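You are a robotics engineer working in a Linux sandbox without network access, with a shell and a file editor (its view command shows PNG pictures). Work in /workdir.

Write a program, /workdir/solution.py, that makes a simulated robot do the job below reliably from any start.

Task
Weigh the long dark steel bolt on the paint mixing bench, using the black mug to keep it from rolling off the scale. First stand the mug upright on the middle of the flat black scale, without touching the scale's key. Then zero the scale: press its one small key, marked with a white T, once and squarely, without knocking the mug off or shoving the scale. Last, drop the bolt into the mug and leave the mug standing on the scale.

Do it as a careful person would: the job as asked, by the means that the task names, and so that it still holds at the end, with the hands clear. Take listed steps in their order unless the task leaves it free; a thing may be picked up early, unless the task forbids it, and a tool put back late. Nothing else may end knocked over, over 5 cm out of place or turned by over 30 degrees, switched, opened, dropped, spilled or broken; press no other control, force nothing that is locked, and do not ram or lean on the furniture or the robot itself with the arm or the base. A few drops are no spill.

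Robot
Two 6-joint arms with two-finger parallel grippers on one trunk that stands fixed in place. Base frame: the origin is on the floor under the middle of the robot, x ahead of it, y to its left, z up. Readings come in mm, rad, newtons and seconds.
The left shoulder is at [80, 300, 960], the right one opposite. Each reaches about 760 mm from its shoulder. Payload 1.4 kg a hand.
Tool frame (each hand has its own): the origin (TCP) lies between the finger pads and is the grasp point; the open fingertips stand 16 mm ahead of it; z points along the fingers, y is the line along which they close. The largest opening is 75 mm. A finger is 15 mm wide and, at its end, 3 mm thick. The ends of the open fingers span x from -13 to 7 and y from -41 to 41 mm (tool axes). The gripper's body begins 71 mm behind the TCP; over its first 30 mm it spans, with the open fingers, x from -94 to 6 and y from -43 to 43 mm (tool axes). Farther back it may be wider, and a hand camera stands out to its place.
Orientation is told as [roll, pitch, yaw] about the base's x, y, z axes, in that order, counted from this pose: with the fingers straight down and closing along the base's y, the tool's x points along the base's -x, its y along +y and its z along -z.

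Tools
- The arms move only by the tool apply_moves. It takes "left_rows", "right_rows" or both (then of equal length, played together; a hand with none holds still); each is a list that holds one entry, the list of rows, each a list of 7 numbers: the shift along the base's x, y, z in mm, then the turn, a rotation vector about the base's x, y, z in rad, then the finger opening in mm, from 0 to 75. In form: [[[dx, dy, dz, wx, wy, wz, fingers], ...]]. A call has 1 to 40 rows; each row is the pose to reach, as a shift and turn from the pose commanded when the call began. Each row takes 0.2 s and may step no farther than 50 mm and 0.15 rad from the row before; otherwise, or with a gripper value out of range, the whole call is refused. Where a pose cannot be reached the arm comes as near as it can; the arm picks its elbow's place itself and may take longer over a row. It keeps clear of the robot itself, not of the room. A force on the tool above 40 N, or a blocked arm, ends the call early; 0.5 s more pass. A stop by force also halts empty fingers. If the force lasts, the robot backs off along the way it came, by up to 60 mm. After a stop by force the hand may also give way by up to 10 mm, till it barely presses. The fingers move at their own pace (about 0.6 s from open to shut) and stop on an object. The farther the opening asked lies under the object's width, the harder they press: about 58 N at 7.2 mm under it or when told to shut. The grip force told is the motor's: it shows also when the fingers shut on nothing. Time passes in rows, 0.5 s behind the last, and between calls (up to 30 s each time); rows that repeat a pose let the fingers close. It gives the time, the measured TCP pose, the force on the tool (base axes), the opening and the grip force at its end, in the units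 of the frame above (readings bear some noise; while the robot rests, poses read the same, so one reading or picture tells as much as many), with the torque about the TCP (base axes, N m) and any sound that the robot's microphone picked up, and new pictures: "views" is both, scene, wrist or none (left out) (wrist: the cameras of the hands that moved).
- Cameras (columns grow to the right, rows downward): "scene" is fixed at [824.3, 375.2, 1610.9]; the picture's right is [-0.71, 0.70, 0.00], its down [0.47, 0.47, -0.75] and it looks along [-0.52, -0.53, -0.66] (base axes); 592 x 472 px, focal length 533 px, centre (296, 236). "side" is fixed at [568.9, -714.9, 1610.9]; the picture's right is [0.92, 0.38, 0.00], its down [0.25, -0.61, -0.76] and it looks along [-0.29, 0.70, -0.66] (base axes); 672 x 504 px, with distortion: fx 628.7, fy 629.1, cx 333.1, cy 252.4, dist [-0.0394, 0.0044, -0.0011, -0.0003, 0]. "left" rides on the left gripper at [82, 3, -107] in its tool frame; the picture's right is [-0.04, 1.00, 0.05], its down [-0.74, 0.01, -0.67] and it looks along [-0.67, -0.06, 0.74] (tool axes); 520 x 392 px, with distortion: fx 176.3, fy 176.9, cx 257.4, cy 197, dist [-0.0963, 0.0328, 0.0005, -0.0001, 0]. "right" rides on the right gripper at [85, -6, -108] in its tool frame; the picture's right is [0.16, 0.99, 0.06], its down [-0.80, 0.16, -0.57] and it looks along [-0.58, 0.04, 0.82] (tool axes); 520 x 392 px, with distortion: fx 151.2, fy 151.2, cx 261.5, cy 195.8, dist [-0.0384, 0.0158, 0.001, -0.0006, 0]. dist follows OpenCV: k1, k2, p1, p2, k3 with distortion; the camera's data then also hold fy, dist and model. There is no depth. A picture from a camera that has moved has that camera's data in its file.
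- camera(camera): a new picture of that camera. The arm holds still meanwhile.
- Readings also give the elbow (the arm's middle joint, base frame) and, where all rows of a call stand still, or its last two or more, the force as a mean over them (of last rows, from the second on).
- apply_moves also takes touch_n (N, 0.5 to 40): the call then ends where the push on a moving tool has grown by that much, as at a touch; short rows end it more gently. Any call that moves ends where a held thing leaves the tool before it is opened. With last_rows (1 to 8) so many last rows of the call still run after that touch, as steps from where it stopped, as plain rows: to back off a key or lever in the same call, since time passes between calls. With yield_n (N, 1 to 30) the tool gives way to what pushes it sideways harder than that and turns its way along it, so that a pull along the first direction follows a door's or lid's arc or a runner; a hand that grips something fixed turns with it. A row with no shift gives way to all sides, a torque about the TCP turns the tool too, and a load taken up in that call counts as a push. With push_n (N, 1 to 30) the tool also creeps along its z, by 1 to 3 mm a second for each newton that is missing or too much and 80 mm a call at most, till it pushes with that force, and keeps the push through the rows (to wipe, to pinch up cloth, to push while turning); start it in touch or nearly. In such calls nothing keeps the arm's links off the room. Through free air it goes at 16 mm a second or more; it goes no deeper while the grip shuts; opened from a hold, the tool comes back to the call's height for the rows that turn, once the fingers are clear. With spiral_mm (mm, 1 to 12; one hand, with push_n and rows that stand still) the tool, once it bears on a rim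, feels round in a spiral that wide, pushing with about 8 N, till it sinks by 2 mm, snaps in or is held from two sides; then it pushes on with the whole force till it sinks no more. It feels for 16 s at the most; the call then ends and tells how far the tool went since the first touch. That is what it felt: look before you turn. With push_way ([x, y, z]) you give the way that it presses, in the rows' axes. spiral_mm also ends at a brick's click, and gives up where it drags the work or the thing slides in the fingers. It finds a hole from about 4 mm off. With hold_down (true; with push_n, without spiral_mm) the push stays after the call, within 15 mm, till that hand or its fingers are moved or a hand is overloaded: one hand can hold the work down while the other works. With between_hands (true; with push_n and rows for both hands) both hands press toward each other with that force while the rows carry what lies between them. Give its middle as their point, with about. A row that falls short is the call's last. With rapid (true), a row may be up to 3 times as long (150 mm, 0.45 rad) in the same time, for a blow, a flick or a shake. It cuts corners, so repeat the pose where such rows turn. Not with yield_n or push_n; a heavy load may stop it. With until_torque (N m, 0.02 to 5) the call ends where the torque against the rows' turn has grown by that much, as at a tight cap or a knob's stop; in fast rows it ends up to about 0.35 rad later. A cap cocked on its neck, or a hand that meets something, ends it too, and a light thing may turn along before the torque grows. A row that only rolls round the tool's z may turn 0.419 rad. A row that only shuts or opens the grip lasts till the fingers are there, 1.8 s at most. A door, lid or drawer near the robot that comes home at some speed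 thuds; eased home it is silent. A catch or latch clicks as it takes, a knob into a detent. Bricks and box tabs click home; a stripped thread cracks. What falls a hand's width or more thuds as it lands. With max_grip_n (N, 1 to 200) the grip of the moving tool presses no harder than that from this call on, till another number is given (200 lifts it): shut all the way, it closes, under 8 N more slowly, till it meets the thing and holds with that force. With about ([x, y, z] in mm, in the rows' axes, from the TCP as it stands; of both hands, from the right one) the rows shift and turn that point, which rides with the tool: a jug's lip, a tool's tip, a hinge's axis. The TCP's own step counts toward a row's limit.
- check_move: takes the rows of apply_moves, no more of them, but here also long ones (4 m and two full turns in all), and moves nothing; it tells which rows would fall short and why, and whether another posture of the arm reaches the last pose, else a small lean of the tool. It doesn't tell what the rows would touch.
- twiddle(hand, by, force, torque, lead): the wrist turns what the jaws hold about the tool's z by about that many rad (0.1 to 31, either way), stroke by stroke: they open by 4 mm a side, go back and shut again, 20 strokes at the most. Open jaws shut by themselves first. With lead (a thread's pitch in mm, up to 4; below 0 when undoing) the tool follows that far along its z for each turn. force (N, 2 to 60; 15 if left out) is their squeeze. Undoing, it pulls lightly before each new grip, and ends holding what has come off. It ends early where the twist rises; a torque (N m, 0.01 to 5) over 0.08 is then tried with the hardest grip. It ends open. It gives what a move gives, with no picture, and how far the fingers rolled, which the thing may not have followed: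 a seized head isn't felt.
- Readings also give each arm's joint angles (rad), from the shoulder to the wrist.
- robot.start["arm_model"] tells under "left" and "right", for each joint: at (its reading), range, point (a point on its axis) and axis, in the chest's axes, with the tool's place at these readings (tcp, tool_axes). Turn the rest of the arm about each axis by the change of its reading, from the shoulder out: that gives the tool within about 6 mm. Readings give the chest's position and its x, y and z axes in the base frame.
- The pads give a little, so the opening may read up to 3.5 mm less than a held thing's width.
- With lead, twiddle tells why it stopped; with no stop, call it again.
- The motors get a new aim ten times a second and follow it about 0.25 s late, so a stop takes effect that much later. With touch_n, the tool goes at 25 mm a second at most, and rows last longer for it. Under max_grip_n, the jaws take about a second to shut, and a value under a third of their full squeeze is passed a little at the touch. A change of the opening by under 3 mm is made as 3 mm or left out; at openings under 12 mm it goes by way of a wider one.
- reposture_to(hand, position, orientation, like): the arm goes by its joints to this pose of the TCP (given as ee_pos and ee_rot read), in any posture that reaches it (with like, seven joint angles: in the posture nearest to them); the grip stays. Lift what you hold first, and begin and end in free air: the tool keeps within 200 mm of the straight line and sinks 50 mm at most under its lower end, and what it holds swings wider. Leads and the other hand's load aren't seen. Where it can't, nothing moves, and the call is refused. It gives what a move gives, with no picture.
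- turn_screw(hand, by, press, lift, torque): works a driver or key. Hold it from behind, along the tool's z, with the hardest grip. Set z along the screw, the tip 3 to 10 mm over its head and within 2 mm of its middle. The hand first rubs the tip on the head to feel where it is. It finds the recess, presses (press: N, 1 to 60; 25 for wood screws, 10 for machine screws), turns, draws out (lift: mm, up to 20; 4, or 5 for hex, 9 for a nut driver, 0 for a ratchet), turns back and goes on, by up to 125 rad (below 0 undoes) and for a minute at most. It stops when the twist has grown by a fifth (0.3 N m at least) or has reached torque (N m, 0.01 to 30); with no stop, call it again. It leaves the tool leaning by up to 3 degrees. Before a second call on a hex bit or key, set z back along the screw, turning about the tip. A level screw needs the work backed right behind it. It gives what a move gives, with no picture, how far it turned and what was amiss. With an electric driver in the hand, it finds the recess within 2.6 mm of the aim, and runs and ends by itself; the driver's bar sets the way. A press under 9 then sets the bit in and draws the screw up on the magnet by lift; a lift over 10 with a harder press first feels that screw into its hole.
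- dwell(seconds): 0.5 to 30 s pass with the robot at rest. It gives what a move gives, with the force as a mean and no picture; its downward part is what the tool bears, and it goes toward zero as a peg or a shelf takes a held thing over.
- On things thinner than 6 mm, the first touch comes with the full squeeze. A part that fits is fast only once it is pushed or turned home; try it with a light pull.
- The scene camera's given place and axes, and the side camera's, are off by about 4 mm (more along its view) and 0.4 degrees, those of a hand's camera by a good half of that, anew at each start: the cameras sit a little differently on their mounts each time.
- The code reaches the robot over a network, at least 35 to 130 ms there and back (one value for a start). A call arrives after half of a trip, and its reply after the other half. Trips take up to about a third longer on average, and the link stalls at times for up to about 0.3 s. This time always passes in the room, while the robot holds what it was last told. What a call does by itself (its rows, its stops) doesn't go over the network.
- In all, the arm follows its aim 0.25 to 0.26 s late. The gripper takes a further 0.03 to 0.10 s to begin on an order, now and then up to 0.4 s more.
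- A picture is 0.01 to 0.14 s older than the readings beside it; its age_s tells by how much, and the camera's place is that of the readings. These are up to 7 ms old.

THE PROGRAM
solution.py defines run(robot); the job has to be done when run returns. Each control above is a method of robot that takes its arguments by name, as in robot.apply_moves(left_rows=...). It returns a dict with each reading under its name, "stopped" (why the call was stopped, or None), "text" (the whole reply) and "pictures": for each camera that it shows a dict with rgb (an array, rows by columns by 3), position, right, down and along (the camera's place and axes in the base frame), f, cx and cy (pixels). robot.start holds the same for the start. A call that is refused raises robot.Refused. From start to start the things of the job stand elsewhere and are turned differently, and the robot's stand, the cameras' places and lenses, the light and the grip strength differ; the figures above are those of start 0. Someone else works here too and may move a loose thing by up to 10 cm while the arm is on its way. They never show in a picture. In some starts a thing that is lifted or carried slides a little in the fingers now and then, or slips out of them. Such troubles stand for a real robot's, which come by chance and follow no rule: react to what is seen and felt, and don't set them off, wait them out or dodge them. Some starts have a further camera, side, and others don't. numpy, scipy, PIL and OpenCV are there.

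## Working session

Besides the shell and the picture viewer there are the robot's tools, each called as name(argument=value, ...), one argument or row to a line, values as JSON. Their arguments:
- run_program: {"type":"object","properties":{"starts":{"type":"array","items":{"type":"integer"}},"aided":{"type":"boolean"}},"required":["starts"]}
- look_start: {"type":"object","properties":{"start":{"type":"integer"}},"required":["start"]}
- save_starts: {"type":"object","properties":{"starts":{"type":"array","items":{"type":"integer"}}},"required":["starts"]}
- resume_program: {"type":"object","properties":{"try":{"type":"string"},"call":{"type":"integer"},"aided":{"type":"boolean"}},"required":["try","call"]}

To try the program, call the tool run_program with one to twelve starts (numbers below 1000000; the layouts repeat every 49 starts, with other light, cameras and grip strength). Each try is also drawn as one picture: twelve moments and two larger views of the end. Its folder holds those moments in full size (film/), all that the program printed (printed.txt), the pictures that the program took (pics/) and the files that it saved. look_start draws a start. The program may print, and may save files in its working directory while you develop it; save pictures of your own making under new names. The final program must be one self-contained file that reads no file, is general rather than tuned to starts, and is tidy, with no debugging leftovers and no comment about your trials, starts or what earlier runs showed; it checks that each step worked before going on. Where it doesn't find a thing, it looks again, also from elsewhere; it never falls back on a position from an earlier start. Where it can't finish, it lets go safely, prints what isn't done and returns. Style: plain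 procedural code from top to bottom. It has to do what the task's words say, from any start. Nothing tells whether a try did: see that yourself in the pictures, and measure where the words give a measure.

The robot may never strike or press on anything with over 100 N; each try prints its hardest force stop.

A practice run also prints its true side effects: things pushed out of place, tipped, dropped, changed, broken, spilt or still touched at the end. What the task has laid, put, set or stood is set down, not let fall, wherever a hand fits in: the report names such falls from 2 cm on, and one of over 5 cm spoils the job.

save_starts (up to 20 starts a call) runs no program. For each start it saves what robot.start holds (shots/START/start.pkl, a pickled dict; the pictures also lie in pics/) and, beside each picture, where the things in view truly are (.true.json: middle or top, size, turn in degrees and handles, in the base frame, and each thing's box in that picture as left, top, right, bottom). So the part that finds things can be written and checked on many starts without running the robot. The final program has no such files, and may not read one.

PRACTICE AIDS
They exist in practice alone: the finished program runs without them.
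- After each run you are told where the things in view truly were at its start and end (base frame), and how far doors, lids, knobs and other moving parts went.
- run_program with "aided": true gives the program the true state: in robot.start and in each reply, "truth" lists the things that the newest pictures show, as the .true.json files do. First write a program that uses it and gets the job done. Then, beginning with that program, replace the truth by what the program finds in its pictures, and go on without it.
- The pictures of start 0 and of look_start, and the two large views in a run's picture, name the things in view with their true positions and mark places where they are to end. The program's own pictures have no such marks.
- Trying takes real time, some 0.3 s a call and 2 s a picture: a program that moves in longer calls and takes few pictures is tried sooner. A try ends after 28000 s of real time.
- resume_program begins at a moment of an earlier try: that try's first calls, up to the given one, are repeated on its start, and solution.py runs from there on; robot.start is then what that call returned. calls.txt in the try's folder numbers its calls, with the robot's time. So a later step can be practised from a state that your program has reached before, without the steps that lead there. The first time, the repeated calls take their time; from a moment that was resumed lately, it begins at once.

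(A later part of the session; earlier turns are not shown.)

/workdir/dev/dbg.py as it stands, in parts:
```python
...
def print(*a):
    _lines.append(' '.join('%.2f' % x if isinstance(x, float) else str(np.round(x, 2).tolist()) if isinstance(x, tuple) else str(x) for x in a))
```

```bash
cd /workdir && sed -n 900,1440p solution.py
```

```text
def finger_room(scale, bolt, along):
    """The shift of an open hand that brings its finger into the gap between the bolt and the scale's side."""
    point, across = to_world(bolt, along * Z), bolt[1][:, 1]
    gap = beyond_edge(scale, point)
    return across * (beyond_edge(scale, point + across) - gap) * np.clip((BOLT_OPENING - gap) / 2, 0, 10) * (gap > 0)


def bolt_depths(held, pitches):
    """For each pitch: how far the held bolt's middle can go below the rim, and how far forward of the mug's axis."""
    points = np.vstack([hand_points(RELEASE_OPENING), to_world(held, np.vstack(bolt_parts()))]) - held[0]
    forward = np.arange(-8, 9, 2.0)
    points = np.einsum("nij,pj->npi", hand_rotation(0.0, pitches), points)[:, None] + forward[:, None, None] * X
    radius = np.hypot(points[..., 0], points[..., 1])
    over_rim = (radius > MUG_RADIUS - MUG_WALL - 6) & (radius < HANDLE_REACH + 10)
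    depth = np.where(over_rim, points[..., 2] - 4, points[..., 2] + MUG_HEIGHT - 20).min(-1)
    return depth.max(1), forward[(depth - 0.05 * np.abs(forward)).argmax(1)]


def plan_release(job, hand, held):
    """The pose that holds the bolt deepest in the mug with the fingers clear of its wall, and its cost."""
    pitches, offsets = np.arange(20, 71, 5) * DEG, np.arange(-30, 31, 10) * DEG
    depth, forward = (np.repeat(value, len(offsets)) for value in bolt_depths(held, pitches))
    pitch, offset, _ = box(pitches, offsets, (0,)).T
    yaw = azimuth(hand, job.mug[0]) + offset
    rotations = hand_rotation(yaw, pitch)
    positions = job.mug[0] + forward[:, None] * bearing(yaw) - np.outer(depth, Z) - rotations @ held[0]
    cost = reach_cost(job, hand, positions, rotations, 55) - depth + 10 * offset ** 2 + 0.1 * pitch / DEG
    return (positions[cost.argmin()], rotations[cost.argmin()]), cost.min()


def plan_bolt(job, hand, bolt, obstacles):
    """The best grasp (flip, pitch, lean, along) after its cost: in reach, clear, firm, and going deep into the mug."""
    leans = np.arange(-35, 36, 5) * DEG
    obstacles = obstacles[level_distance(obstacles[:, :3], bolt[0]) < 220]
    body = np.vstack(camera_parts() + hand_parts(BOLT_OPENING)[:2])
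    plans = []
    for flip, pitch, along in itertools.product((0, np.pi), np.arange(-15, 41, 5) * DEG, range(-16, 14, 4)):
        tool = bolt_grasp(bolt, flip, pitch, 0.0, along)
        held = to_local(tool, bolt[0]), tool[1].T @ bolt[1]
        head = to_world(held, bolt_parts()[1] * [0.8, 0.8, 1])
        if np.maximum(np.interp(head[:, 2], FINGER_Z, FINGER_FRONT) - head[:, 0], head[:, 0] - FINGER_REAR).min() < 5:
            continue
        positions, rotations = bolt_grasp(bolt, flip, pitch + 0 * leans, leans, along + 0 * leans)
        body_height = positions[:, 2] + (rotations[:, 2] @ body.T).min(1) - (bolt[0][2] - BOLT_REST_HEIGHT)
        bite = (BOLT_REST_HEIGHT + along * np.sin(BOLT_REST_SLOPE) - 10 * np.abs(np.sin(leans))) / np.cos(leans)
        from_edge = abs(beyond_edge(job.scale, to_world(bolt, along * Z)))
        cost = (plan_release(job, hand, held)[1] + reach_cost(job, hand, positions, rotations, 40)
                + clash_cost(positions, rotations, BOLT_OPENING, obstacles) + 0.1 * np.maximum(28 - body_height, 0) ** 2
                + 0.04 * (leans / DEG) ** 2 + 12 * np.maximum(5 - bite, 0) ** 2 + 2 * max(30 - from_edge, 0))
        plans.append((cost.min(), (flip, pitch, leans[cost.argmin()], along)))
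    return min(plans)


# ---------------------------------------------------------------- finding things

def fixed_views(job):
    for camera in job.fixed:
        yield look(job, camera)


def all_views(job):
    """Pictures of the bench from more and more places: fixed cameras, with the arms elsewhere, and the hands."""
    for outward in (PARKING, 10 * DEG, -20 * DEG):
        park_both(job, outward)
        yield from fixed_views(job)
    park_both(job)
    for hand, side in SIDES.items():
        for x, y in ((480, 40), (640, 40), (640, 280), (480, 280), (480, 420)):
            yield lookout(job, hand, np.array([x, side * y, BENCH_Z]))
        park(job, hand)


def first_found(job, views, search):
    return next((found for found in (search(job, view) for view in views) if found is not None), None)


def find(job, name, search):
    pose = first_found(job, all_views(job), search)
    if pose is None:
        raise Trouble(f"the {name} is not to be seen")
    return pose


def scale_in(job, view):
    """The scale in a picture, or None. Where it lies in a new place, that place is noted."""
    if view["name"] in SIDES:
        spread, reaches, tolerance = (6, 6, 5, 0.015, 0.015, 0.025), (26, 16, 10, 6, 4, 2), POSTURE_ERROR
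    else:
        spread, reaches, tolerance = (5, 5, 0.1, 1e-3, 1e-3, 0.02), (6, 5, 4, 2), 9
    seen = None
    if job.scale is not None:
        poses = [fit_outline(view, scale_outline, job.scale, spread, reaches[skip:]) for skip in (0, 2)]
        seen = best_of([(support(view, scale_outline, pose)[0], pose) for pose in poses], 0.64)
    seen = seen or search_scale(view, job.scale)
    if seen is not None and (job.scale is None or not alike(seen, job.scale, tolerance, 10 * DEG)):
        job.scale = np.r_[seen[0][:2], BENCH_Z + SCALE_HEIGHT], turn(heading(seen[1][:, 0]) * Z)
    return seen


def calibrate(job, hand):
    """Measure how a hand truly lies against its readings, from its picture of the scale."""
    for back in (150, 190, 120, 230, 150):
        scale = job.scale
        seen = search_scale(lookout(job, hand, scale[0], back))
        tool = tool_pose(job, hand)
        park(job, hand)
        first_found(job, fixed_views(job), scale_in)
        if seen is not None and job.scale is scale and alike(seen, scale, 70, 15 * DEG):
            wrist, fix = to_world(tool, WRIST), scale[1] @ seen[1].T
            job.tilt[hand] = tool[1].T @ fix @ tool[1]
            job.shift[hand] = scale[0] - (wrist + fix @ (seen[0] - wrist))
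            return
    raise Trouble(f"the {hand} hand's camera does not see the scale")


def survey(job):
    """Find the scale, and make all cameras and both hands agree on its place."""
    find(job, "scale", scale_in)
    for view in fixed_views(job):
        seen = search_scale(view)
        if seen is not None and alike(seen, job.scale, 60, 5 * DEG):
            job.shift[view["name"]] = job.scale[0] - seen[0]
    for hand in SIDES:
        calibrate(job, hand)


def note_mug(job, view, rim):
    """Note an upright mug's pose, turned to where the pictures of it at this place show its handle."""
    if job.mug is None or level_distance(rim, job.mug[0]) > 25:
        job.handle_votes *= 0.25
    job.handle_votes += handle_evidence(view, (rim, np.eye(3)))
    smooth = gaussian_filter1d(job.handle_votes, 1.6, mode="wrap")
    job.mug = rim, turn(np.argmax(smooth) * 5 * DEG * Z)
    return job.mug


def mug_in(job, view):
    """The mug, standing close to where it was or anywhere on the bench or the scale, or None."""
    def followed(tilt):
        if job.mug is None or view["name"] not in SIDES:
            return []
        poses = [fit_outline(view, mug_outline, job.mug, (8, 8, 6, tilt, tilt, 1e-4), reaches)
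                 for reaches in ((20, 12, 7, 4, 2), (7, 4, 2))]
        return [(rate_mug(view, pose, 0.12) - tilt / 2, pose) for pose in poses if abs(pose[0][2] - job.mug[0][2]) < 22]

    fits = followed(0.015)
    if best_of(fits, 0.7) is None:
        fits += followed(0.15)
        for raised_by in (0, SCALE_HEIGHT):
            pose = search_mug(view, BENCH_Z + raised_by)
            if pose is not None and over_scale(job, pose[0]) == bool(raised_by):
                fits.append((rate_mug(view, pose), pose))
    seen = best_of(fits, 0.47)
    return seen and note_mug(job, view, seen[0])


def over_scale(job, point):
    return bool(beyond_edge(job.scale, point) < 0)


def bolt_in(job, view, near=None, radius=0.0):
    """The bolt, lying free on the bench, or None."""
    seen = search_bolt(without(view, scale_parts(job.scale) + mug_parts(job.mug)), near, radius)
    return seen if seen and to_local(job.scale, seen[0])[0] > -BENCH_FRONT else None


def confirmed_bolt(job, view):
    """The bolt in a picture, if it also shows there from another viewpoint; else None."""
    seen = bolt_in(job, view)
    if seen is None:
        return None
    hand = "left" if seen[0][1] > 0 else "right"
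    others = itertools.chain((look(job, camera) for camera in job.fixed if camera != view["name"]),
                             (lookout(job, hand, seen[0], back) for back in (30, 100, -20)))
    again = first_found(job, others, lambda job, other: bolt_in(job, other, seen[0], 20))
    park_both(job)
    return again


def moved_bolt(job, before, was):
    """The bolt, wherever the fixed cameras show it anew since the pictures in which it lay at was; or None."""
    display = to_world(job.scale, DISPLAY + rounded_rectangle(DISPLAY_HALF, 0, 2)[0])
    hidden = [display, to_world(was, np.vstack(bolt_parts())), *mug_parts(job.mug)]
    return search_changes([without(view, hidden, 3) for view in fixed_views(job)], before, job.scale)


def digits_in(job, view):
    view = without(view, mug_parts(job.mug)[:1])
    scale = scale_in(job, view)
    return scale and display_digits(view, scale)


def display_views(job, hand):
    yield look(job, hand)
    yield lookout(job, hand, job.scale[0])
    park(job, hand)
    yield from fixed_views(job)


def read_display(job, hand):
    """Let the scale settle and count the digits that it shows; None if no camera can read them."""
    job.reading = job.robot.dwell(seconds=3)
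    return first_found(job, display_views(job, hand), digits_in)


# ---------------------------------------------------------------- holding things

def is_holding(job, hand):
    return job.opening[hand] == 0 and width(job, hand) > 0.8


def in_hand(job, hand, pose):
    tool = tool_pose(job, hand)
    return to_local(tool, pose[0]), tool[1].T @ pose[1]


def carried(job, hand, held):
    tool = tool_pose(job, hand)
    return to_world(tool, held[0]), tool[1] @ held[1]


def let_go(job, hand, opening=MUG_OPENING):
    """Open the fingers and draw them up and back."""
    set_fingers(job, hand, opening)
    back = -tool_pose(job, hand)[1][:, 2] * [1, 1, 0]
    move_by(job, hand, 40 * Z + 12 * back)
    move_by(job, hand, 25 * Z + 25 * back)


# ---------------------------------------------------------------- the mug

def mug_at_fingers(job, hand, held):
    """The mug's pose in the hand as the hand's camera shows it, or None."""
    view = look(job, hand)
    poses = [fit_outline(view, mug_outline, carried(job, hand, held), (4, 4, 4, 0.05, 0.05, 1e-4), reaches)
             for reaches in ((25, 14, 8, 4, 2), (8, 4, 2))]
    pose = best_of([(support(view, mug_outline, pose)[0], pose) for pose in poses], 0.45)
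    return pose and in_hand(job, hand, pose)


def hover_over_mug(job, hand):
    """Bring the open fingers over the mug's wall, following the mug if it moves; gives the plan, or None."""
    for _ in range(4):
        planned = job.mug
        plan = plan_mug(job, hand, planned, to_world(job.scale, PAN + MUG_HEIGHT * Z))
        for back, up in ((25, 80), (5, 52)):
            position, rotation = rim_grasp(job.mug[0], plan.take_yaw, plan.pitch, plan.side)
            above = position + up * Z - back * bearing(plan.take_yaw)
            arrive(job, hand, mug_viewpoint(job, hand, above, rotation), 8)
            if mug_in(job, look(job, hand)) is None:
                return None
            moved = level_distance(job.mug[0], planned[0]) > 20
            if moved or angle_to_handle(job.mug, plan.take_yaw, plan.side) < 62 * DEG:
                lift(job, hand, 80 - up)
                break
        else:
            return plan
    return None


def grip_mug(job, hand, plan):
    """Sink over the mug's wall and shut the fingers; gives the mug's pose in the hand, or None."""
    position, rotation = rim_grasp(job.mug[0], plan.take_yaw, plan.pitch, plan.side)
    move_to(job, hand, (position + 38 * Z, rotation), 60)
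    if lower(job, hand, position) != "there" and tool_pose(job, hand)[0][2] > position[2] + 8:
        return None
    held = mug_at_fingers(job, hand, in_hand(job, hand, job.mug))
    if held is None or level_distance(carried(job, hand, held)[0], job.mug[0]) > 12:
        return None
    set_fingers(job, hand, 0)
    return held if is_holding(job, hand) and width(job, hand) < 20 else None


def carry_mug(job, hand, plan, held):
    """Carry the mug onto the scale from its side, clear of the key, and set it down; ends if it slips out."""
    def foot():
        return to_world(carried(job, hand, held), -MUG_HEIGHT * Z)

    def tool_for(place, up, yaw):
        rotation = hand_rotation(yaw, plan.pitch)
        return np.r_[place[:2], pan_height + up] - rotation @ to_world(held, -MUG_HEIGHT * Z), rotation

    pan_height = foot()[2] + (0 if over_scale(job, foot()) else SCALE_HEIGHT)
    lift(job, hand, pan_height + MUG_CLEARANCE - foot()[2])
    for leg in range(6):
        if not is_holding(job, hand):
            return
        held = mug_at_fingers(job, hand, held) or held
        hidden = mug_parts(carried(job, hand, held))
        first_found(job, (without(view, hidden) for view in fixed_views(job)), scale_in)
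        goal = to_world(job.scale, PAN)
        if leg > 0 and level_distance(foot(), goal) < 10:
            break
        lift(job, hand, pan_height + MUG_CLEARANCE - 4 - foot()[2])
        if not is_holding(job, hand):
            return
        halfway = to_world(job.scale, to_local(job.scale, foot())[1] / 2 * Y), (plan.take_yaw + plan.put_yaw) / 2
        place, yaw = halfway if leg == 0 else (goal, plan.put_yaw)
        move_to(job, hand, tool_for(place, MUG_CLEARANCE, yaw), 100, keep_level=True)
    scale = scale_in(job, without(look(job, hand), mug_parts(carried(job, hand, held)))) or job.scale
    goal = to_world(scale, PAN)
    move_to(job, hand, tool_for(goal, MUG_CLEARANCE - 3, plan.put_yaw), 60, keep_level=True)
    if is_holding(job, hand):
        lower(job, hand, tool_for(goal, 0, plan.put_yaw)[0], 20)


def mug_is_centred(job, view, tolerance):
    """Whether the mug just seen in this picture stands on the middle of the scale."""
    if level_distance(job.mug[0], job.scale[0]) > 150:
        return False
    scale = scale_in(job, without(view, mug_parts(job.mug))) or job.scale
    return level_distance(job.mug[0], to_world(scale, PAN)) < tolerance


def stand_mug_on_scale(job, tolerance=17.0):
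    """Look where the mug stands and move it till it stands on the middle of the scale."""
    hand = "right"
    job.opening[hand] = MUG_OPENING
    for attempt, back in enumerate((50, 50, 85) * 3):
        if job.mug is None:
            find(job, "mug", mug_in)
        view = lookout(job, hand, job.mug[0], back)
        if mug_in(job, view) is None:
            job.mug = None
            continue
        if mug_is_centred(job, view, tolerance + attempt):
            return
        plan = hover_over_mug(job, hand)
        if plan is None:
            continue
        held = grip_mug(job, hand, plan)
        if held is not None:
            carry_mug(job, hand, plan, held)
            rim, rotation = carried(job, hand, held)
            rim[2] = BENCH_Z + MUG_HEIGHT + SCALE_HEIGHT * over_scale(job, rim)
            turned = heading(rotation[:, 0]) - heading(job.mug[1][:, 0])
            job.handle_votes = np.roll(job.handle_votes, round(turned / (5 * DEG))) / 2
            job.mug = rim, turn(turned * Z) @ job.mug[1]
        let_go(job, hand)
    raise Trouble("the mug could not be carried to the scale's middle")


def keep_mug_on_scale(job):
    """Look at the mug again, and put it back if it has been moved."""
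    stand_mug_on_scale(job, 30.0)


# ---------------------------------------------------------------- the key

def hover_over_key(job, hand, rotation):
    """Bring the shut fingertips over the key; gives the tool's position at the key, or None if something is amiss."""
    job.opening[hand] = 0
    scale, planned, tip = job.scale, job.scale, rotation @ (FINGERTIP + 3 * X)
    for go in (travel_above, arrive):
        go(job, hand, (to_world(scale, KEY) + 48 * Z - tip, rotation))
        view = without(look(job, hand), mug_parts(job.mug)[:1])
        scale = scale_in(job, view) or scale
        if job.scale is not planned:
            return None
    key = search_key(view, to_world(scale, KEY))
    if key is None or display_digits(view, scale) == 1:
        return None
    move_to(job, hand, (key + 32 * Z - tip, rotation), 40)
    closer = search_key(look(job, hand), key)
    key = key if closer is None else closer
    move_to(job, hand, (key + 19 * Z - tip, rotation), 40)
    return key - tip


def zero_scale(job):
    """Press the key once; it is tried again only if it neither clicked nor zeroed the display."""
    for _ in range(4):
        plans = {hand: plan_press(job, hand) for hand in SIDES}
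        hand = min(SIDES, key=lambda hand: plans[hand][0] + 2 * SIDES[hand])
        at_key = hover_over_key(job, hand, plans[hand][1])
        if at_key is not None:
            clicked = lower(job, hand, at_key, 14) == "click"
            move_by(job, hand, -(5 if clicked else 9) * Z, 12)
            clicked = clicked or heard_click(job)
            lift(job, hand, 35)
            for _ in range(3):
                digits = read_display(job, hand)
                if digits == 1 or (clicked and digits is None):
                    return
            if clicked:
                raise Trouble("the key clicked, but the display did not go to zero")
        keep_mug_on_scale(job)
    raise Trouble("the key could not be pressed")


# ---------------------------------------------------------------- the bolt

def hover_over_bolt(job, hand, bolt, grasp):
    """Bring the open fingers over the bolt; gives its pose as last seen, and whether it still lies as planned."""
    planned = bolt
    for go, up in ((travel_above, 50), (arrive, 50), (arrive, 27)):
        go(job, hand, bolt_grasp(bolt, *grasp, up))
        view = look(job, hand)
        seen = bolt_in(job, view, bolt[0], 80)
        if seen is None:
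            continue
        # From so low, the picture tells the direction to the bolt much better than its distance.
        ray = unit(seen[0] - view["eye"])
        position = seen[0] + ray * np.clip((bolt[0] - seen[0]) @ ray, 7 / ray[2], -7 / ray[2])
        turned = wrapped(2 * (heading(seen[1][:, 2]) - heading(bolt[1][:, 2]))) / 2
        bolt = position, turn(turned * Z) @ bolt[1]
        if not alike(bolt, planned, POSTURE_ERROR, 20 * DEG):
            return seen, False
    return bolt, True


def sink_to_bolt(job, hand, bolt, grasp):
    """Sink till the fingertips touch the ground, further from the scale each time that one lands on its edge."""
    aside = finger_room(job.scale, bolt, grasp[3])
    (above, rotation), (position, _) = bolt_grasp(bolt, *grasp, 19 + 9 * aside.any()), bolt_grasp(bolt, *grasp)
    for shift in aside + np.outer(range(0, 13, 3), unit(aside)):
        lift(job, hand, above[2] - tool_pose(job, hand)[0][2])
        move_to(job, hand, (above + shift, rotation), 40)
        lower(job, hand, position + shift, 20)
        if not aside.any() or tool_pose(job, hand)[0][2] < position[2] + 11:
            return


def grip_bolt(job, hand, bolt, grasp):
    """Shut the fingers on the bolt and lift it; gives its pose in the hand, or None."""
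    position, rotation = bolt_grasp(bolt, *grasp)
    sink_to_bolt(job, hand, bolt, grasp)
    # A leaning hand stands on one fingertip and sinks further as the fingers come together.
    set_fingers(job, hand, 2 * SHANK_RADIUS + 3)
    move_by(job, hand, -25 * abs(rotation[2, 1]) * Z, 12)
    set_fingers(job, hand, 0)
    if not 4 < width(job, hand) < 23:
        set_fingers(job, hand, BOLT_OPENING)
    lift(job, hand, 25)
    return (to_local((position, rotation), bolt[0]), rotation.T @ bolt[1]) if is_holding(job, hand) else None


def drop_bolt(job, hand, held):
    """Reach into the mug with the bolt and open the fingers; tells whether it was let go in there."""
    for _ in range(4):
        planned = job.mug
        for go, back, up in ((travel, 30, 35), (arrive, 0, 18)):
            (position, rotation), _ = plan_release(job, hand, held)
            lowest = to_world((position, rotation), to_world(held, np.vstack(bolt_parts())))[:, 2].min()
            above = position + (job.mug[0][2] + up - lowest) * Z
            go(job, hand, mug_viewpoint(job, hand, above - back * bearing(azimuth(hand, position)), rotation))
            if not is_holding(job, hand):
                return False
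            bolt = [to_world(carried(job, hand, held), part) for part in bolt_parts()]
            if mug_in(job, without(look(job, hand), bolt, 4)) is None:
                find(job, "mug", mug_in)
                mug_in(job, lookout(job, hand, job.mug[0], 50))
                break
            if level_distance(job.mug[0], planned[0]) > 22:
                break
        else:
            (position, rotation), _ = plan_release(job, hand, held)
            arrive(job, hand, (np.r_[position[:2], above[2] - 5], rotation), 5, 40)
            lower(job, hand, position)
            if not is_holding(job, hand):
                return False
            if tool_pose(job, hand)[0][2] < above[2] - up - 15:
                let_go(job, hand, RELEASE_OPENING)
                return True
            lift(job, hand, 40)
    raise Trouble("the bolt could not be brought into the mug")


def fetch_bolt(job, bolt, obstacles):
    """Pick the bolt up with the hand that suits it best; gives that hand, and the bolt's pose in it or None."""
    hand = min(SIDES, key=lambda hand: plan_bolt(job, hand, bolt, obstacles)[0])
    job.opening[hand] = BOLT_OPENING
    bolt = bolt_in(job, lookout(job, hand, bolt[0], 30), bolt[0], 120) or bolt
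    for _ in range(2):
        cost, grasp = plan_bolt(job, hand, bolt, obstacles)
        if cost > 110 and level_distance(bolt[0], job.mug[0]) < 120:
            raise Trouble("the bolt lies too close to the mug to be picked up")
        bolt, as_planned = hover_over_bolt(job, hand, bolt, grasp)
        if as_planned:
            return hand, grip_bolt(job, hand, bolt, grasp)
    return hand, None


def put_bolt_in_mug(job):
    """Fetch the bolt, again if it slips out, till the display shows its weight and it is nowhere but in the mug."""
    bolt = first_place = find(job, "bolt", confirmed_bolt)
    before = list(fixed_views(job))
    cups = spray_cups(before + [lookout(job, "left", bolt[0] + 100 * Y, back) for back in (150, 0)])
    for _ in range(8):
        hand, held = fetch_bolt(job, bolt, np.vstack([cups, mug_columns(job.mug)]))
        digits = 1
        if held is not None:
            dropped = drop_bolt(job, hand, held)
            lookout(job, hand, job.scale[0])
            digits = read_display(job, hand)
            if dropped and digits != 1:
                return
        park_both(job)
        bolt = moved_bolt(job, before, first_place)
        if digits == 2 and (bolt is None or beyond_edge(job.scale, bolt[0]) > BOLT_HALF):
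            return
        bolt = bolt or find(job, "bolt", confirmed_bolt)
    raise Trouble("the bolt could not be picked up and carried")


# ---------------------------------------------------------------- the job

def clear_hands(job):
    """Set down whatever is still held, and take both hands away."""
    for hand in SIDES:
        if is_holding(job, hand):
            lower(job, hand, np.r_[tool_pose(job, hand)[0][:2], BENCH_Z])
            let_go(job, hand)
    with contextlib.suppress(Trouble, job.robot.Refused):
        park_both(job)


def run(robot):
    cameras = list(robot.start["pictures"])
    job = SimpleNamespace(robot=robot, reading=robot.start, scale=None, mug=None, handle_votes=np.zeros(72),
                          fixed=[camera for camera in cameras if camera not in SIDES], parked={},
                          shift={camera: np.zeros(3) for camera in cameras},
                          tilt={hand: np.eye(3) for hand in SIDES}, opening={hand: MUG_OPENING for hand in SIDES})
    steps = [(survey, "find the scale"),
             (stand_mug_on_scale, "stand the mug on the scale"),
             (zero_scale, "zero the scale"),
             (put_bolt_in_mug, "drop the bolt into the mug"),
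             (keep_mug_on_scale, "see that the mug still stands on the scale")]
    try:
        while steps:
            steps[0][0](job)
            steps.pop(0)
        print("Done: the bolt is in the mug on the zeroed scale.")
    except (Trouble, robot.Refused) as trouble:
        print(f"Not done: {'; '.join(name for _, name in steps)}. Reason: {trouble}.")
    clear_hands(job)
```

```bash
cd /workdir && python - <<'E'
import ast,re
s=open('solution.py').read()
t=ast.parse(s)
names=[]
for n in t.body:
    if isinstance(n,(ast.FunctionDef,ast.ClassDef)): names.append(n.name)
    elif isinstance(n,ast.Assign):
        for x in ast.walk(n.targets[0]):
            if isinstance(x,ast.Name): names.append(x.id)
    elif isinstance(n,(ast.Import,ast.ImportFrom)):
        names+= [a.asname or a.name for a in n.names]
for n in names:
    if len(re.findall(r'\b'+n+r'\b',s))<2: print('unused',n)
for f in t.body:
    if isinstance(f,ast.FunctionDef):
        st={x.id for x in ast.walk(f) if isinstance(x,ast.Name) and isinstance(x.ctx,ast.Store)}|{a.arg for a in f.args.args}
        ld={x.id for x in ast.walk(f) if isinstance(x,ast.Name) and isinstance(x.ctx,ast.Load)}
        for n in st-ld-{'_'}: print('unused local',f.name,n)
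import builtins
glob=set(names)|set(dir(builtins))
for f in t.body:
    if isinstance(f,ast.FunctionDef):
        loc={x.id for x in ast.walk(f) if isinstance(x,ast.Name) and isinstance(x.ctx,ast.Store)}|{x.arg for x in ast.walk(f) if isinstance(x,ast.arg)}|{x.name for x in ast.walk(f) if isinstance(x,ast.FunctionDef)}
        for x in ast.walk(f):
            if isinstance(x,ast.Name) and x.id not in loc|glob: print('undefined',f.name,x.id)
print('ok')
E
grep -n "truth\|open(\|pickle\|#D" solution.py; cp solution.py dev/final_v1.py
```

```text
unused run
undefined run trouble
ok
```

run_program(
  starts=[40,41,42,43,44,45,46,47,48],
)

```text
start 40: the program ran to its end; ended at 214 s after 140 calls; force stops 0; side effects: none; picture: runs/020_start40/film.png
truly, at the start (base frame, mm): mug middle [411.0, -228.0, 920.0], turned 81.0 degrees; kitchen scale pan top [529.0, -13.0, 891.0], turned -92.0 degrees; kitchen scale tare button middle [422.0, -64.0, 892.0], slid to -0.0 (shut 0.0, open 2.0); twelve mm long bolt middle [465.0, 204.0, 881.0], turned 41.0 degrees; spray gun cup middle [429.0, 391.0, 930.0], turned -105.0 degrees; stirring stick middle [448.0, -596.0, 877.0], turned -80.0 degrees; mixing bench right drawer middle [519.0, -422.0, 733.0], slid to 0.0 (shut 0.0, open 336.0); engine enamel tin middle [445.0, 536.0, 922.0], turned -106.0 degrees; spray gun cup middle [569.0, 386.0, 930.0], turned -106.0 degrees; mixing bench middle drawer middle [543.0, 201.0, 733.0], slid to 0.0 (shut 0.0, open 336.0); kitchen scale middle [511.0, -12.0, 882.0], turned -92.0 degrees; gun washer start button middle [669.0, 396.0, 943.0], slid to -0.0 (shut 0.0, open 4.0); mixing cup middle [677.0, -359.0, 928.0], turned -92.0 degrees; engine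 enamel tin middle [439.0, 682.0, 922.0], turned -84.0 degrees; mixing cup middle [690.0, -559.0, 928.0], turned -92.0 degrees; gun washer air valve middle [648.0, 575.0, 933.0], turned to -0.0 degrees (shut 0.0, open 90.0)
truly, at the end (base frame, mm): mug middle [529.0, 10.0, 938.0], turned 91.0 degrees; kitchen scale pan top [529.0, -13.0, 891.0], turned -92.0 degrees; kitchen scale tare button middle [422.0, -64.0, 892.0], slid to -0.0 (shut 0.0, open 2.0); twelve mm long bolt middle [527.0, -8.0, 906.0], turned 44.0 degrees; spray gun cup middle [429.0, 391.0, 930.0], turned -105.0 degrees; engine enamel tin middle [445.0, 536.0, 922.0], turned -106.0 degrees; stirring stick middle [448.0, -596.0, 877.0], turned -80.0 degrees; engine enamel tin middle [439.0, 682.0, 922.0], turned -84.0 degrees; mixing bench right drawer middle [519.0, -422.0, 733.0], slid to 0.0 (shut 0.0, open 336.0)
truly, parts that move: kitchen scale tare button slides from 0 (shut) to 2 (open) mm: -0 at the start, -0 to 1.6 on the way, -0 at the end; mixing bench right drawer slides from 0 (shut) to 336 (open) mm: 0 at the start, 0 to 0 on the way, 0 at the end; mixing bench middle drawer slides from 0 (shut) to 336 (open) mm: 0 at the start, 0 to 0 on the way, 0 at the end; gun washer start button slides from 0 (shut) to 4 (open) mm: -0 at the start, -0 to -0 on the way, -0 at the end; gun washer air valve turns from 0 (shut) to 90 (open) degrees: -0 at the start, -0 to -0 on the way, -0 at the end; gun washer lid turns from 0 (shut) to 88 (open) degrees: -0 at the start, -0 to -0 on the way, -0 at the end
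Done: the bolt is in the mug on the zeroed scale.

start 41: the program ran to its end; ended at 186 s after 129 calls; force stops 0; side effects: none; picture: runs/020_start41/film.png
truly, at the start (base frame, mm): mug middle [611.0, -266.0, 928.0], turned -55.0 degrees; kitchen scale pan top [559.0, -70.0, 898.0], turned -87.0 degrees; kitchen scale tare button middle [459.0, -131.0, 900.0], slid to -0.0 (shut 0.0, open 2.0); twelve mm long bolt middle [553.0, 94.0, 889.0], turned 101.0 degrees; engine enamel tin middle [412.0, 434.0, 929.0], turned -86.0 degrees; indicator lens middle [424.0, -222.0, 715.0], turned -99.0 degrees; engine enamel tin middle [402.0, 614.0, 929.0], turned -79.0 degrees; mixing bench right drawer middle [516.0, -308.0, 741.0], slid to 63.5 (shut 0.0, open 336.0); trim clip middle [393.0, -102.0, 712.0], turned -86.0 degrees; spray gun cup middle [426.0, 283.0, 938.0], turned -82.0 degrees; indicator lens middle [531.0, -212.0, 715.0], turned -90.0 degrees; stirring stick middle [513.0, -521.0, 884.0], turned -61.0 degrees; kitchen scale middle [541.0, -71.0, 889.0], turned -87.0 degrees; underseal tin middle [396.0, 765.0, 929.0], turned -100.0 degrees; mixing cup middle [686.0, -416.0, 936.0], turned -72.0 degrees; gun washer start button middle [648.0, 525.0, 950.0], slid to -0.0 (shut 0.0, open 4.0)
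truly, at the end (base frame, mm): mug middle [570.0, -79.0, 946.0], turned -26.0 degrees; kitchen scale pan top [559.0, -70.0, 898.0], turned -87.0 degrees; kitchen scale tare button middle [459.0, -131.0, 900.0], slid to -0.0 (shut 0.0, open 2.0); twelve mm long bolt middle [554.0, -70.0, 916.0], turned -28.0 degrees; engine enamel tin middle [412.0, 434.0, 929.0], turned -86.0 degrees; engine enamel tin middle [402.0, 614.0, 929.0], turned -79.0 degrees; spray gun cup middle [426.0, 283.0, 938.0], turned -82.0 degrees; stirring stick middle [513.0, -521.0, 884.0], turned -61.0 degrees; underseal tin middle [396.0, 765.0, 929.0], turned -100.0 degrees; gun washer start button middle [648.0, 525.0, 950.0], slid to -0.0 (shut 0.0, open 4.0); spray gun cup middle [626.0, 311.0, 938.0], turned -113.0 degrees; mixing bench right drawer middle [516.0, -308.0, 741.0], slid to 63.5 (shut 0.0, open 336.0); gun washer air valve middle [609.0, 700.0, 940.0], turned to -0.0 degrees (shut 0.0, open 90.0)
truly, parts that move: kitchen scale tare button slides from 0 (shut) to 2 (open) mm: -0 at the start, -0 to 2 on the way, -0 at the end; mixing bench right drawer slides from 0 (shut) to 336 (open) mm: 63.5 at the start, 63.5 to 63.5 on the way, 63.5 at the end; gun washer start button slides from 0 (shut) to 4 (open) mm: -0 at the start, -0 to -0 on the way, -0 at the end; gun washer air valve turns from 0 (shut) to 90 (open) degrees: -0 at the start, -0 to -0 on the way, -0 at the end; mixing bench middle drawer slides from 0 (shut) to 336 (open) mm: 0 at the start, 0 to 0 on the way, 0 at the end
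Done: the bolt is in the mug on the zeroed scale.

start 42: the program ran to its end; ended at 204 s after 145 calls; force stops 0; side effects: none; picture: runs/020_start42/film.png
truly, at the start (base frame, mm): mug middle [518.0, -235.0, 937.0], turned 153.0 degrees; kitchen scale pan top [494.0, -72.0, 908.0], turned -97.0 degrees; kitchen scale tare button middle [384.0, -114.0, 909.0], slid to -0.0 (shut 0.0, open 2.0); twelve mm long bolt middle [465.0, 184.0, 898.0], turned -76.0 degrees; spray gun cup middle [428.0, 340.0, 947.0], turned -109.0 degrees; stirring stick middle [374.0, -579.0, 894.0], turned -85.0 degrees; engine enamel tin middle [456.0, 483.0, 939.0], turned -111.0 degrees; spray gun cup middle [567.0, 323.0, 947.0], turned -110.0 degrees; mixing bench right drawer middle [459.0, -412.0, 750.0], slid to 0.0 (shut 0.0, open 336.0); mixing bench middle drawer middle [534.0, 207.0, 750.0], slid to 0.0 (shut 0.0, open 336.0); engine enamel tin middle [462.0, 629.0, 939.0], turned -89.0 degrees; gun washer start button middle [676.0, 391.0, 960.0], slid to -0.0 (shut 0.0, open 4.0); mixing cup middle [610.0, -630.0, 945.0], turned -97.0 degrees; kitchen scale middle [476.0, -70.0, 899.0], turned -97.0 degrees; mixing cup middle [654.0, -395.0, 945.0], turned -144.0 degrees
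truly, at the end (base frame, mm): mug middle [479.0, -60.0, 955.0], turned 152.0 degrees; kitchen scale tare button middle [384.0, -114.0, 909.0], slid to -0.0 (shut 0.0, open 2.0); twelve mm long bolt middle [476.0, -57.0, 947.0], turned -124.0 degrees; stirring stick middle [374.0, -579.0, 894.0], turned -85.0 degrees; spray gun cup middle [428.0, 340.0, 947.0], turned -109.0 degrees; engine enamel tin middle [456.0, 483.0, 939.0], turned -111.0 degrees; engine enamel tin middle [462.0, 629.0, 939.0], turned -89.0 degrees; spray gun cup middle [567.0, 323.0, 947.0], turned -110.0 degrees; mixing bench right drawer middle [459.0, -412.0, 750.0], slid to 0.0 (shut 0.0, open 336.0); mixing cup middle [610.0, -630.0, 945.0], turned -97.0 degrees; underseal tin middle [485.0, 778.0, 939.0], turned -111.0 degrees; mixing cup middle [654.0, -395.0, 945.0], turned -144.0 degrees
truly, parts that move: kitchen scale tare button slides from 0 (shut) to 2 (open) mm: -0 at the start, -0 to 2 on the way, -0 at the end; mixing bench right drawer slides from 0 (shut) to 336 (open) mm: 0 at the start, 0 to 0 on the way, 0 at the end; mixing bench middle drawer slides from 0 (shut) to 336 (open) mm: 0 at the start, 0 to 0 on the way, 0 at the end; gun washer start button slides from 0 (shut) to 4 (open) mm: -0 at the start, -0 to -0 on the way, -0 at the end; gun washer air valve turns from 0 (shut) to 90 (open) degrees: -0 at the start, -0 to -0 on the way, -0 at the end
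Done: the bolt is in the mug on the zeroed scale.

start 43: the program ran to its end; ended at 241 s after 184 calls; force stops 0; side effects: none; picture: runs/020_start43/film.png
truly, at the start (base frame, mm): mug middle [576.0, -117.0, 935.0], turned 71.0 degrees; kitchen scale pan top [709.0, 109.0, 906.0], turned -93.0 degrees; kitchen scale tare button middle [602.0, 59.0, 907.0], slid to -0.0 (shut 0.0, open 2.0); twelve mm long bolt middle [591.0, 275.0, 896.0], turned -113.0 degrees; stirring stick middle [624.0, -480.0, 892.0], turned -81.0 degrees; spray gun cup middle [612.0, 514.0, 945.0], turned -105.0 degrees; mixing bench right drawer middle [696.0, -307.0, 748.0], slid to 0.0 (shut 0.0, open 336.0); kitchen scale middle [691.0, 110.0, 897.0], turned -93.0 degrees; mixing bench middle drawer middle [724.0, 316.0, 748.0], slid to 0.0 (shut 0.0, open 336.0); spray gun cup middle [751.0, 508.0, 945.0], turned -106.0 degrees; engine enamel tin middle [628.0, 658.0, 937.0], turned -106.0 degrees
truly, at the end (base frame, mm): mug middle [573.0, -119.0, 935.0], turned 68.0 degrees; kitchen scale pan top [709.0, 109.0, 906.0], turned -93.0 degrees; kitchen scale tare button middle [602.0, 59.0, 907.0], slid to -0.0 (shut 0.0, open 2.0); twelve mm long bolt middle [591.0, 275.0, 896.0], turned -113.0 degrees; spray gun cup middle [612.0, 514.0, 945.0], turned -105.0 degrees; stirring stick middle [624.0, -480.0, 892.0], turned -81.0 degrees; engine enamel tin middle [628.0, 658.0, 937.0], turned -106.0 degrees
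truly, parts that move: kitchen scale tare button slides from 0 (shut) to 2 (open) mm: -0 at the start, -0 to -0 on the way, -0 at the end; mixing bench right drawer slides from 0 (shut) to 336 (open) mm: 0 at the start, 0 to 0 on the way, 0 at the end; mixing bench middle drawer slides from 0 (shut) to 336 (open) mm: 0 at the start, 0 to 0 on the way, 0 at the end
Not done: stand the mug on the scale; zero the scale; drop the bolt into the mug; see that the mug still stands on the scale. Reason: the mug could not be carried to the scale's middle.

start 44: the program ran to its end; ended at 215 s after 147 calls; force stops 0; side effects: none; picture: runs/020_start44/film.png
truly, at the start (base frame, mm): mug middle [473.0, -321.0, 929.0], turned -120.0 degrees; kitchen scale pan top [491.0, -98.0, 900.0], turned -88.0 degrees; kitchen scale tare button middle [390.0, -157.0, 901.0], slid to -0.0 (shut 0.0, open 2.0); twelve mm long bolt middle [485.0, 165.0, 890.0], turned -80.0 degrees; stirring stick middle [414.0, -481.0, 886.0], turned -63.0 degrees; engine enamel tin middle [366.0, 444.0, 931.0], turned -101.0 degrees; engine enamel tin middle [350.0, 589.0, 931.0], turned -80.0 degrees; spray gun cup middle [362.0, 299.0, 939.0], turned -100.0 degrees; mixing bench right drawer middle [506.0, -320.0, 742.0], slid to 0.0 (shut 0.0, open 336.0); underseal tin middle [348.0, 741.0, 931.0], turned -102.0 degrees; spray gun cup middle [502.0, 303.0, 939.0], turned -101.0 degrees; kitchen scale middle [474.0, -98.0, 891.0], turned -88.0 degrees; gun washer start button middle [594.0, 507.0, 952.0], slid to -0.0 (shut 0.0, open 4.0); gun washer air valve middle [559.0, 684.0, 942.0], turned to -0.0 degrees (shut 0.0, open 90.0); mixing bench middle drawer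 middle [483.0, 303.0, 742.0], slid to 0.0 (shut 0.0, open 336.0); mixing cup middle [700.0, -467.0, 937.0], turned -79.0 degrees
truly, at the end (base frame, mm): mug middle [489.0, -116.0, 947.0], turned -79.0 degrees; kitchen scale pan top [491.0, -98.0, 900.0], turned -88.0 degrees; kitchen scale tare button middle [390.0, -157.0, 901.0], slid to -0.0 (shut 0.0, open 2.0); twelve mm long bolt middle [487.0, -98.0, 915.0], turned -127.0 degrees; engine enamel tin middle [366.0, 444.0, 931.0], turned -101.0 degrees; engine enamel tin middle [350.0, 589.0, 931.0], turned -80.0 degrees; spray gun cup middle [362.0, 299.0, 939.0], turned -100.0 degrees; stirring stick middle [414.0, -481.0, 886.0], turned -63.0 degrees; spray gun cup middle [502.0, 303.0, 939.0], turned -101.0 degrees; underseal tin middle [348.0, 741.0, 931.0], turned -102.0 degrees; gun washer start button middle [594.0, 507.0, 952.0], slid to -0.0 (shut 0.0, open 4.0); gun washer air valve middle [559.0, 684.0, 942.0], turned to -0.0 degrees (shut 0.0, open 90.0); mixing bench right drawer middle [506.0, -320.0, 742.0], slid to 0.0 (shut 0.0, open 336.0)
truly, parts that move: kitchen scale tare button slides from 0 (shut) to 2 (open) mm: -0 at the start, -0 to 2 on the way, -0 at the end; mixing bench right drawer slides from 0 (shut) to 336 (open) mm: 0 at the start, 0 to 0 on the way, 0 at the end; gun washer start button slides from 0 (shut) to 4 (open) mm: -0 at the start, -0 to -0 on the way, -0 at the end; gun washer air valve turns from 0 (shut) to 90 (open) degrees: -0 at the start, -0 to -0 on the way, -0 at the end; mixing bench middle drawer slides from 0 (shut) to 336 (open) mm: 0 at the start, 0 to 0 on the way, 0 at the end
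Done: the bolt is in the mug on the zeroed scale.

start 45: the program ran to its end; ended at 196 s after 139 calls; force stops 0; side effects: none; picture: runs/020_start45/film.png
truly, at the start (base frame, mm): mug middle [512.0, -137.0, 925.0], turned -73.0 degrees; kitchen scale pan top [600.0, 65.0, 895.0], turned -95.0 degrees; kitchen scale tare button middle [492.0, 19.0, 896.0], slid to -0.0 (shut 0.0, open 2.0); twelve mm long bolt middle [529.0, 277.0, 886.0], turned 177.0 degrees; spray gun cup middle [535.0, 423.0, 935.0], turned -106.0 degrees; grommet middle [466.0, 412.0, 706.0], turned 118.0 degrees; mixing bench middle drawer middle [578.0, 433.0, 738.0], slid to 59.6 (shut 0.0, open 336.0); grommet middle [557.0, 431.0, 706.0], turned -102.0 degrees; stirring stick middle [561.0, -404.0, 881.0], turned -112.0 degrees; kitchen scale middle [582.0, 66.0, 886.0], turned -95.0 degrees; spray gun cup middle [660.0, 461.0, 935.0], turned -108.0 degrees; dull hub cap middle [506.0, 551.0, 713.0], turned -91.0 degrees; mixing bench right drawer middle [584.0, -193.0, 738.0], slid to 0.0 (shut 0.0, open 336.0); engine enamel tin middle [543.0, 618.0, 926.0], turned -109.0 degrees; dull hub cap middle [634.0, 536.0, 713.0], turned -84.0 degrees; dull hub cap middle [516.0, 685.0, 713.0], turned -91.0 degrees
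truly, at the end (base frame, mm): mug middle [618.0, 72.0, 943.0], turned -9.0 degrees; kitchen scale pan top [600.0, 65.0, 895.0], turned -95.0 degrees; kitchen scale tare button middle [492.0, 19.0, 896.0], slid to -0.0 (shut 0.0, open 2.0); twelve mm long bolt middle [613.0, 81.0, 935.0], turned -116.0 degrees; spray gun cup middle [535.0, 423.0, 935.0], turned -106.0 degrees; engine enamel tin middle [543.0, 618.0, 926.0], turned -109.0 degrees; stirring stick middle [561.0, -404.0, 881.0], turned -112.0 degrees; grommet middle [466.0, 412.0, 706.0], turned 118.0 degrees; engine enamel tin middle [544.0, 764.0, 926.0], turned -87.0 degrees; spray gun cup middle [660.0, 461.0, 935.0], turned -108.0 degrees; dull hub cap middle [506.0, 551.0, 713.0], turned -91.0 degrees; mixing bench middle drawer middle [578.0, 433.0, 738.0], slid to 59.6 (shut 0.0, open 336.0)
truly, parts that move: kitchen scale tare button slides from 0 (shut) to 2 (open) mm: -0 at the start, -0 to 2 on the way, -0 at the end; mixing bench middle drawer slides from 0 (shut) to 336 (open) mm: 59.6 at the start, 59.6 to 59.6 on the way, 59.6 at the end; mixing bench right drawer slides from 0 (shut) to 336 (open) mm: 0 at the start, 0 to 0 on the way, 0 at the end; gun washer start button slides from 0 (shut) to 4 (open) mm: -0 at the start, -0 to -0 on the way, -0 at the end
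Done: the bolt is in the mug on the zeroed scale.

start 46: the program ran to its end; ended at 211 s after 133 calls; force stops 0; side effects: none; picture: runs/020_start46/film.png
truly, at the start (base frame, mm): mug middle [548.0, -137.0, 930.0], turned 24.0 degrees; kitchen scale pan top [511.0, 99.0, 900.0], turned -86.0 degrees; kitchen scale tare button middle [411.0, 36.0, 901.0], slid to -0.0 (shut 0.0, open 2.0); twelve mm long bolt middle [568.0, 308.0, 891.0], turned 157.0 degrees; spray gun cup middle [366.0, 490.0, 940.0], turned -98.0 degrees; stirring stick middle [489.0, -400.0, 886.0], turned -74.0 degrees; engine enamel tin middle [366.0, 636.0, 931.0], turned -99.0 degrees; mixing bench right drawer middle [540.0, -219.0, 743.0], slid to 0.0 (shut 0.0, open 336.0); spray gun cup middle [506.0, 500.0, 940.0], turned -99.0 degrees; engine enamel tin middle [344.0, 780.0, 931.0], turned -78.0 degrees; mixing bench middle drawer middle [494.0, 402.0, 743.0], slid to 0.0 (shut 0.0, open 336.0); gun washer start button middle [598.0, 611.0, 952.0], slid to -0.0 (shut 0.0, open 4.0); mixing cup middle [691.0, -199.0, 937.0], turned -107.0 degrees; kitchen scale middle [493.0, 98.0, 891.0], turned -86.0 degrees; mixing cup middle [732.0, -426.0, 937.0], turned -86.0 degrees
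truly, at the end (base frame, mm): mug middle [516.0, 114.0, 948.0], turned 65.0 degrees; kitchen scale tare button middle [411.0, 36.0, 901.0], slid to -0.0 (shut 0.0, open 2.0); twelve mm long bolt middle [512.0, 94.0, 934.0], turned -95.0 degrees; spray gun cup middle [366.0, 490.0, 940.0], turned -98.0 degrees; engine enamel tin middle [366.0, 636.0, 931.0], turned -99.0 degrees; spray gun cup middle [506.0, 500.0, 940.0], turned -99.0 degrees; stirring stick middle [489.0, -400.0, 886.0], turned -74.0 degrees; engine enamel tin middle [344.0, 780.0, 931.0], turned -78.0 degrees; gun washer start button middle [598.0, 611.0, 952.0], slid to -0.0 (shut 0.0, open 4.0); mixing bench middle drawer middle [494.0, 402.0, 743.0], slid to 0.0 (shut 0.0, open 336.0)
truly, parts that move: kitchen scale tare button slides from 0 (shut) to 2 (open) mm: -0 at the start, -0 to 2 on the way, -0 at the end; mixing bench right drawer slides from 0 (shut) to 336 (open) mm: 0 at the start, 0 to 0 on the way, 0 at the end; mixing bench middle drawer slides from 0 (shut) to 336 (open) mm: 0 at the start, 0 to 0 on the way, 0 at the end; gun washer start button slides from 0 (shut) to 4 (open) mm: -0 at the start, -0 to -0 on the way, -0 at the end; gun washer air valve turns from 0 (shut) to 90 (open) degrees: -0 at the start, -0 to -0 on the way, -0 at the end; gun washer lid turns from 0 (shut) to 88 (open) degrees: -0 at the start, -0 to -0 on the way, -0 at the end
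Done: the bolt is in the mug on the zeroed scale.

start 47: the program ran to its end; ended at 184 s after 127 calls; force stops 0; side effects: none; picture: runs/020_start47/film.png
truly, at the start (base frame, mm): mug middle [572.0, -239.0, 934.0], turned -81.0 degrees; kitchen scale pan top [511.0, -76.0, 904.0], turned -85.0 degrees; kitchen scale tare button middle [412.0, -139.0, 905.0], slid to -0.0 (shut 0.0, open 2.0); twelve mm long bolt middle [536.0, 146.0, 895.0], turned 86.0 degrees; indicator lens middle [386.0, -304.0, 721.0], turned -78.0 degrees; engine enamel tin middle [338.0, 604.0, 935.0], turned -77.0 degrees; engine enamel tin middle [412.0, 443.0, 935.0], turned -86.0 degrees; mixing bench right drawer middle [489.0, -349.0, 747.0], slid to 50.5 (shut 0.0, open 336.0); spray gun cup middle [411.0, 279.0, 944.0], turned -115.0 degrees; kitchen scale middle [493.0, -77.0, 895.0], turned -85.0 degrees; underseal tin middle [329.0, 755.0, 935.0], turned -99.0 degrees; stirring stick middle [516.0, -586.0, 890.0], turned -127.0 degrees; spray gun cup middle [547.0, 334.0, 944.0], turned -71.0 degrees; gun washer start button middle [589.0, 486.0, 956.0], slid to -0.0 (shut 0.0, open 4.0); mixing cup middle [675.0, -354.0, 942.0], turned -119.0 degrees; gun washer air valve middle [546.0, 661.0, 946.0], turned to -0.0 degrees (shut 0.0, open 90.0)
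truly, at the end (base frame, mm): mug middle [510.0, -93.0, 952.0], turned -73.0 degrees; kitchen scale pan top [511.0, -76.0, 904.0], turned -85.0 degrees; kitchen scale tare button middle [412.0, -139.0, 905.0], slid to -0.0 (shut 0.0, open 2.0); twelve mm long bolt middle [504.0, -76.0, 919.0], turned 15.0 degrees; engine enamel tin middle [338.0, 604.0, 935.0], turned -77.0 degrees; engine enamel tin middle [412.0, 443.0, 935.0], turned -86.0 degrees; underseal tin middle [329.0, 755.0, 935.0], turned -99.0 degrees; spray gun cup middle [411.0, 279.0, 944.0], turned -115.0 degrees; stirring stick middle [516.0, -586.0, 890.0], turned -127.0 degrees; gun washer start button middle [589.0, 486.0, 956.0], slid to -0.0 (shut 0.0, open 4.0); gun washer air valve middle [546.0, 661.0, 946.0], turned to -0.0 degrees (shut 0.0, open 90.0); spray gun cup middle [547.0, 334.0, 944.0], turned -71.0 degrees; indicator lens middle [386.0, -304.0, 721.0], turned -78.0 degrees; mixing bench right drawer middle [489.0, -349.0, 747.0], slid to 50.5 (shut 0.0, open 336.0); underseal tin middle [317.0, 921.0, 935.0], turned -74.0 degrees; mixing cup middle [675.0, -354.0, 942.0], turned -119.0 degrees
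truly, parts that move: kitchen scale tare button slides from 0 (shut) to 2 (open) mm: -0 at the start, -0 to 2 on the way, -0 at the end; mixing bench right drawer slides from 0 (shut) to 336 (open) mm: 50.5 at the start, 50.5 to 50.5 on the way, 50.5 at the end; gun washer start button slides from 0 (shut) to 4 (open) mm: -0 at the start, -0 to -0 on the way, -0 at the end; gun washer air valve turns from 0 (shut) to 90 (open) degrees: -0 at the start, -0 to -0 on the way, -0 at the end; mixing bench middle drawer slides from 0 (shut) to 336 (open) mm: 0 at the start, 0 to 0 on the way, 0 at the end; gun washer lid turns from 0 (shut) to 88 (open) degrees: -0 at the start, -0 to -0 on the way, -0 at the end
Done: the bolt is in the mug on the zeroed scale.

start 48: the program ran to its end; ended at 187 s after 138 calls; force stops 0; side effects: none; picture: runs/020_start48/film.png
truly, at the start (base frame, mm): mug middle [565.0, -255.0, 923.0], turned -76.0 degrees; kitchen scale pan top [524.0, -67.0, 894.0], turned -93.0 degrees; kitchen scale tare button middle [417.0, -116.0, 895.0], slid to -0.0 (shut 0.0, open 2.0); twelve mm long bolt middle [557.0, 55.0, 884.0], turned -105.0 degrees; spray gun cup middle [432.0, 340.0, 933.0], turned -106.0 degrees; stirring stick middle [441.0, -513.0, 880.0], turned -81.0 degrees; mixing bench right drawer middle [515.0, -340.0, 736.0], slid to 0.0 (shut 0.0, open 336.0); engine enamel tin middle [450.0, 484.0, 925.0], turned -107.0 degrees; spray gun cup middle [572.0, 332.0, 933.0], turned -107.0 degrees; mixing bench middle drawer middle [550.0, 282.0, 736.0], slid to 0.0 (shut 0.0, open 336.0); kitchen scale middle [506.0, -66.0, 885.0], turned -93.0 degrees; engine enamel tin middle [447.0, 631.0,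 925.0], turned -85.0 degrees; mixing cup middle [730.0, -402.0, 931.0], turned -72.0 degrees; gun washer start button middle [679.0, 475.0, 946.0], slid to -0.0 (shut 0.0, open 4.0)
truly, at the end (base frame, mm): mug middle [534.0, -74.0, 941.0], turned -41.0 degrees; kitchen scale tare button middle [417.0, -116.0, 895.0], slid to -0.0 (shut 0.0, open 2.0); twelve mm long bolt middle [521.0, -63.0, 911.0], turned -127.0 degrees; engine enamel tin middle [450.0, 484.0, 925.0], turned -107.0 degrees; spray gun cup middle [432.0, 340.0, 933.0], turned -106.0 degrees; stirring stick middle [441.0, -513.0, 880.0], turned -81.0 degrees; engine enamel tin middle [447.0, 631.0, 925.0], turned -85.0 degrees; spray gun cup middle [572.0, 332.0, 933.0], turned -107.0 degrees; underseal tin middle [460.0, 781.0, 925.0], turned -107.0 degrees; mixing bench right drawer middle [515.0, -340.0, 736.0], slid to 0.0 (shut 0.0, open 336.0); gun washer start button middle [679.0, 475.0, 946.0], slid to -0.0 (shut 0.0, open 4.0)
truly, parts that move: kitchen scale tare button slides from 0 (shut) to 2 (open) mm: -0 at the start, -0 to 2 on the way, -0 at the end; mixing bench right drawer slides from 0 (shut) to 336 (open) mm: 0 at the start, 0 to 0 on the way, 0 at the end; mixing bench middle drawer slides from 0 (shut) to 336 (open) mm: 0 at the start, 0 to 0 on the way, 0 at the end; gun washer start button slides from 0 (shut) to 4 (open) mm: -0 at the start, -0 to -0 on the way, -0 at the end
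Done: the bolt is in the mug on the zeroed scale.
```

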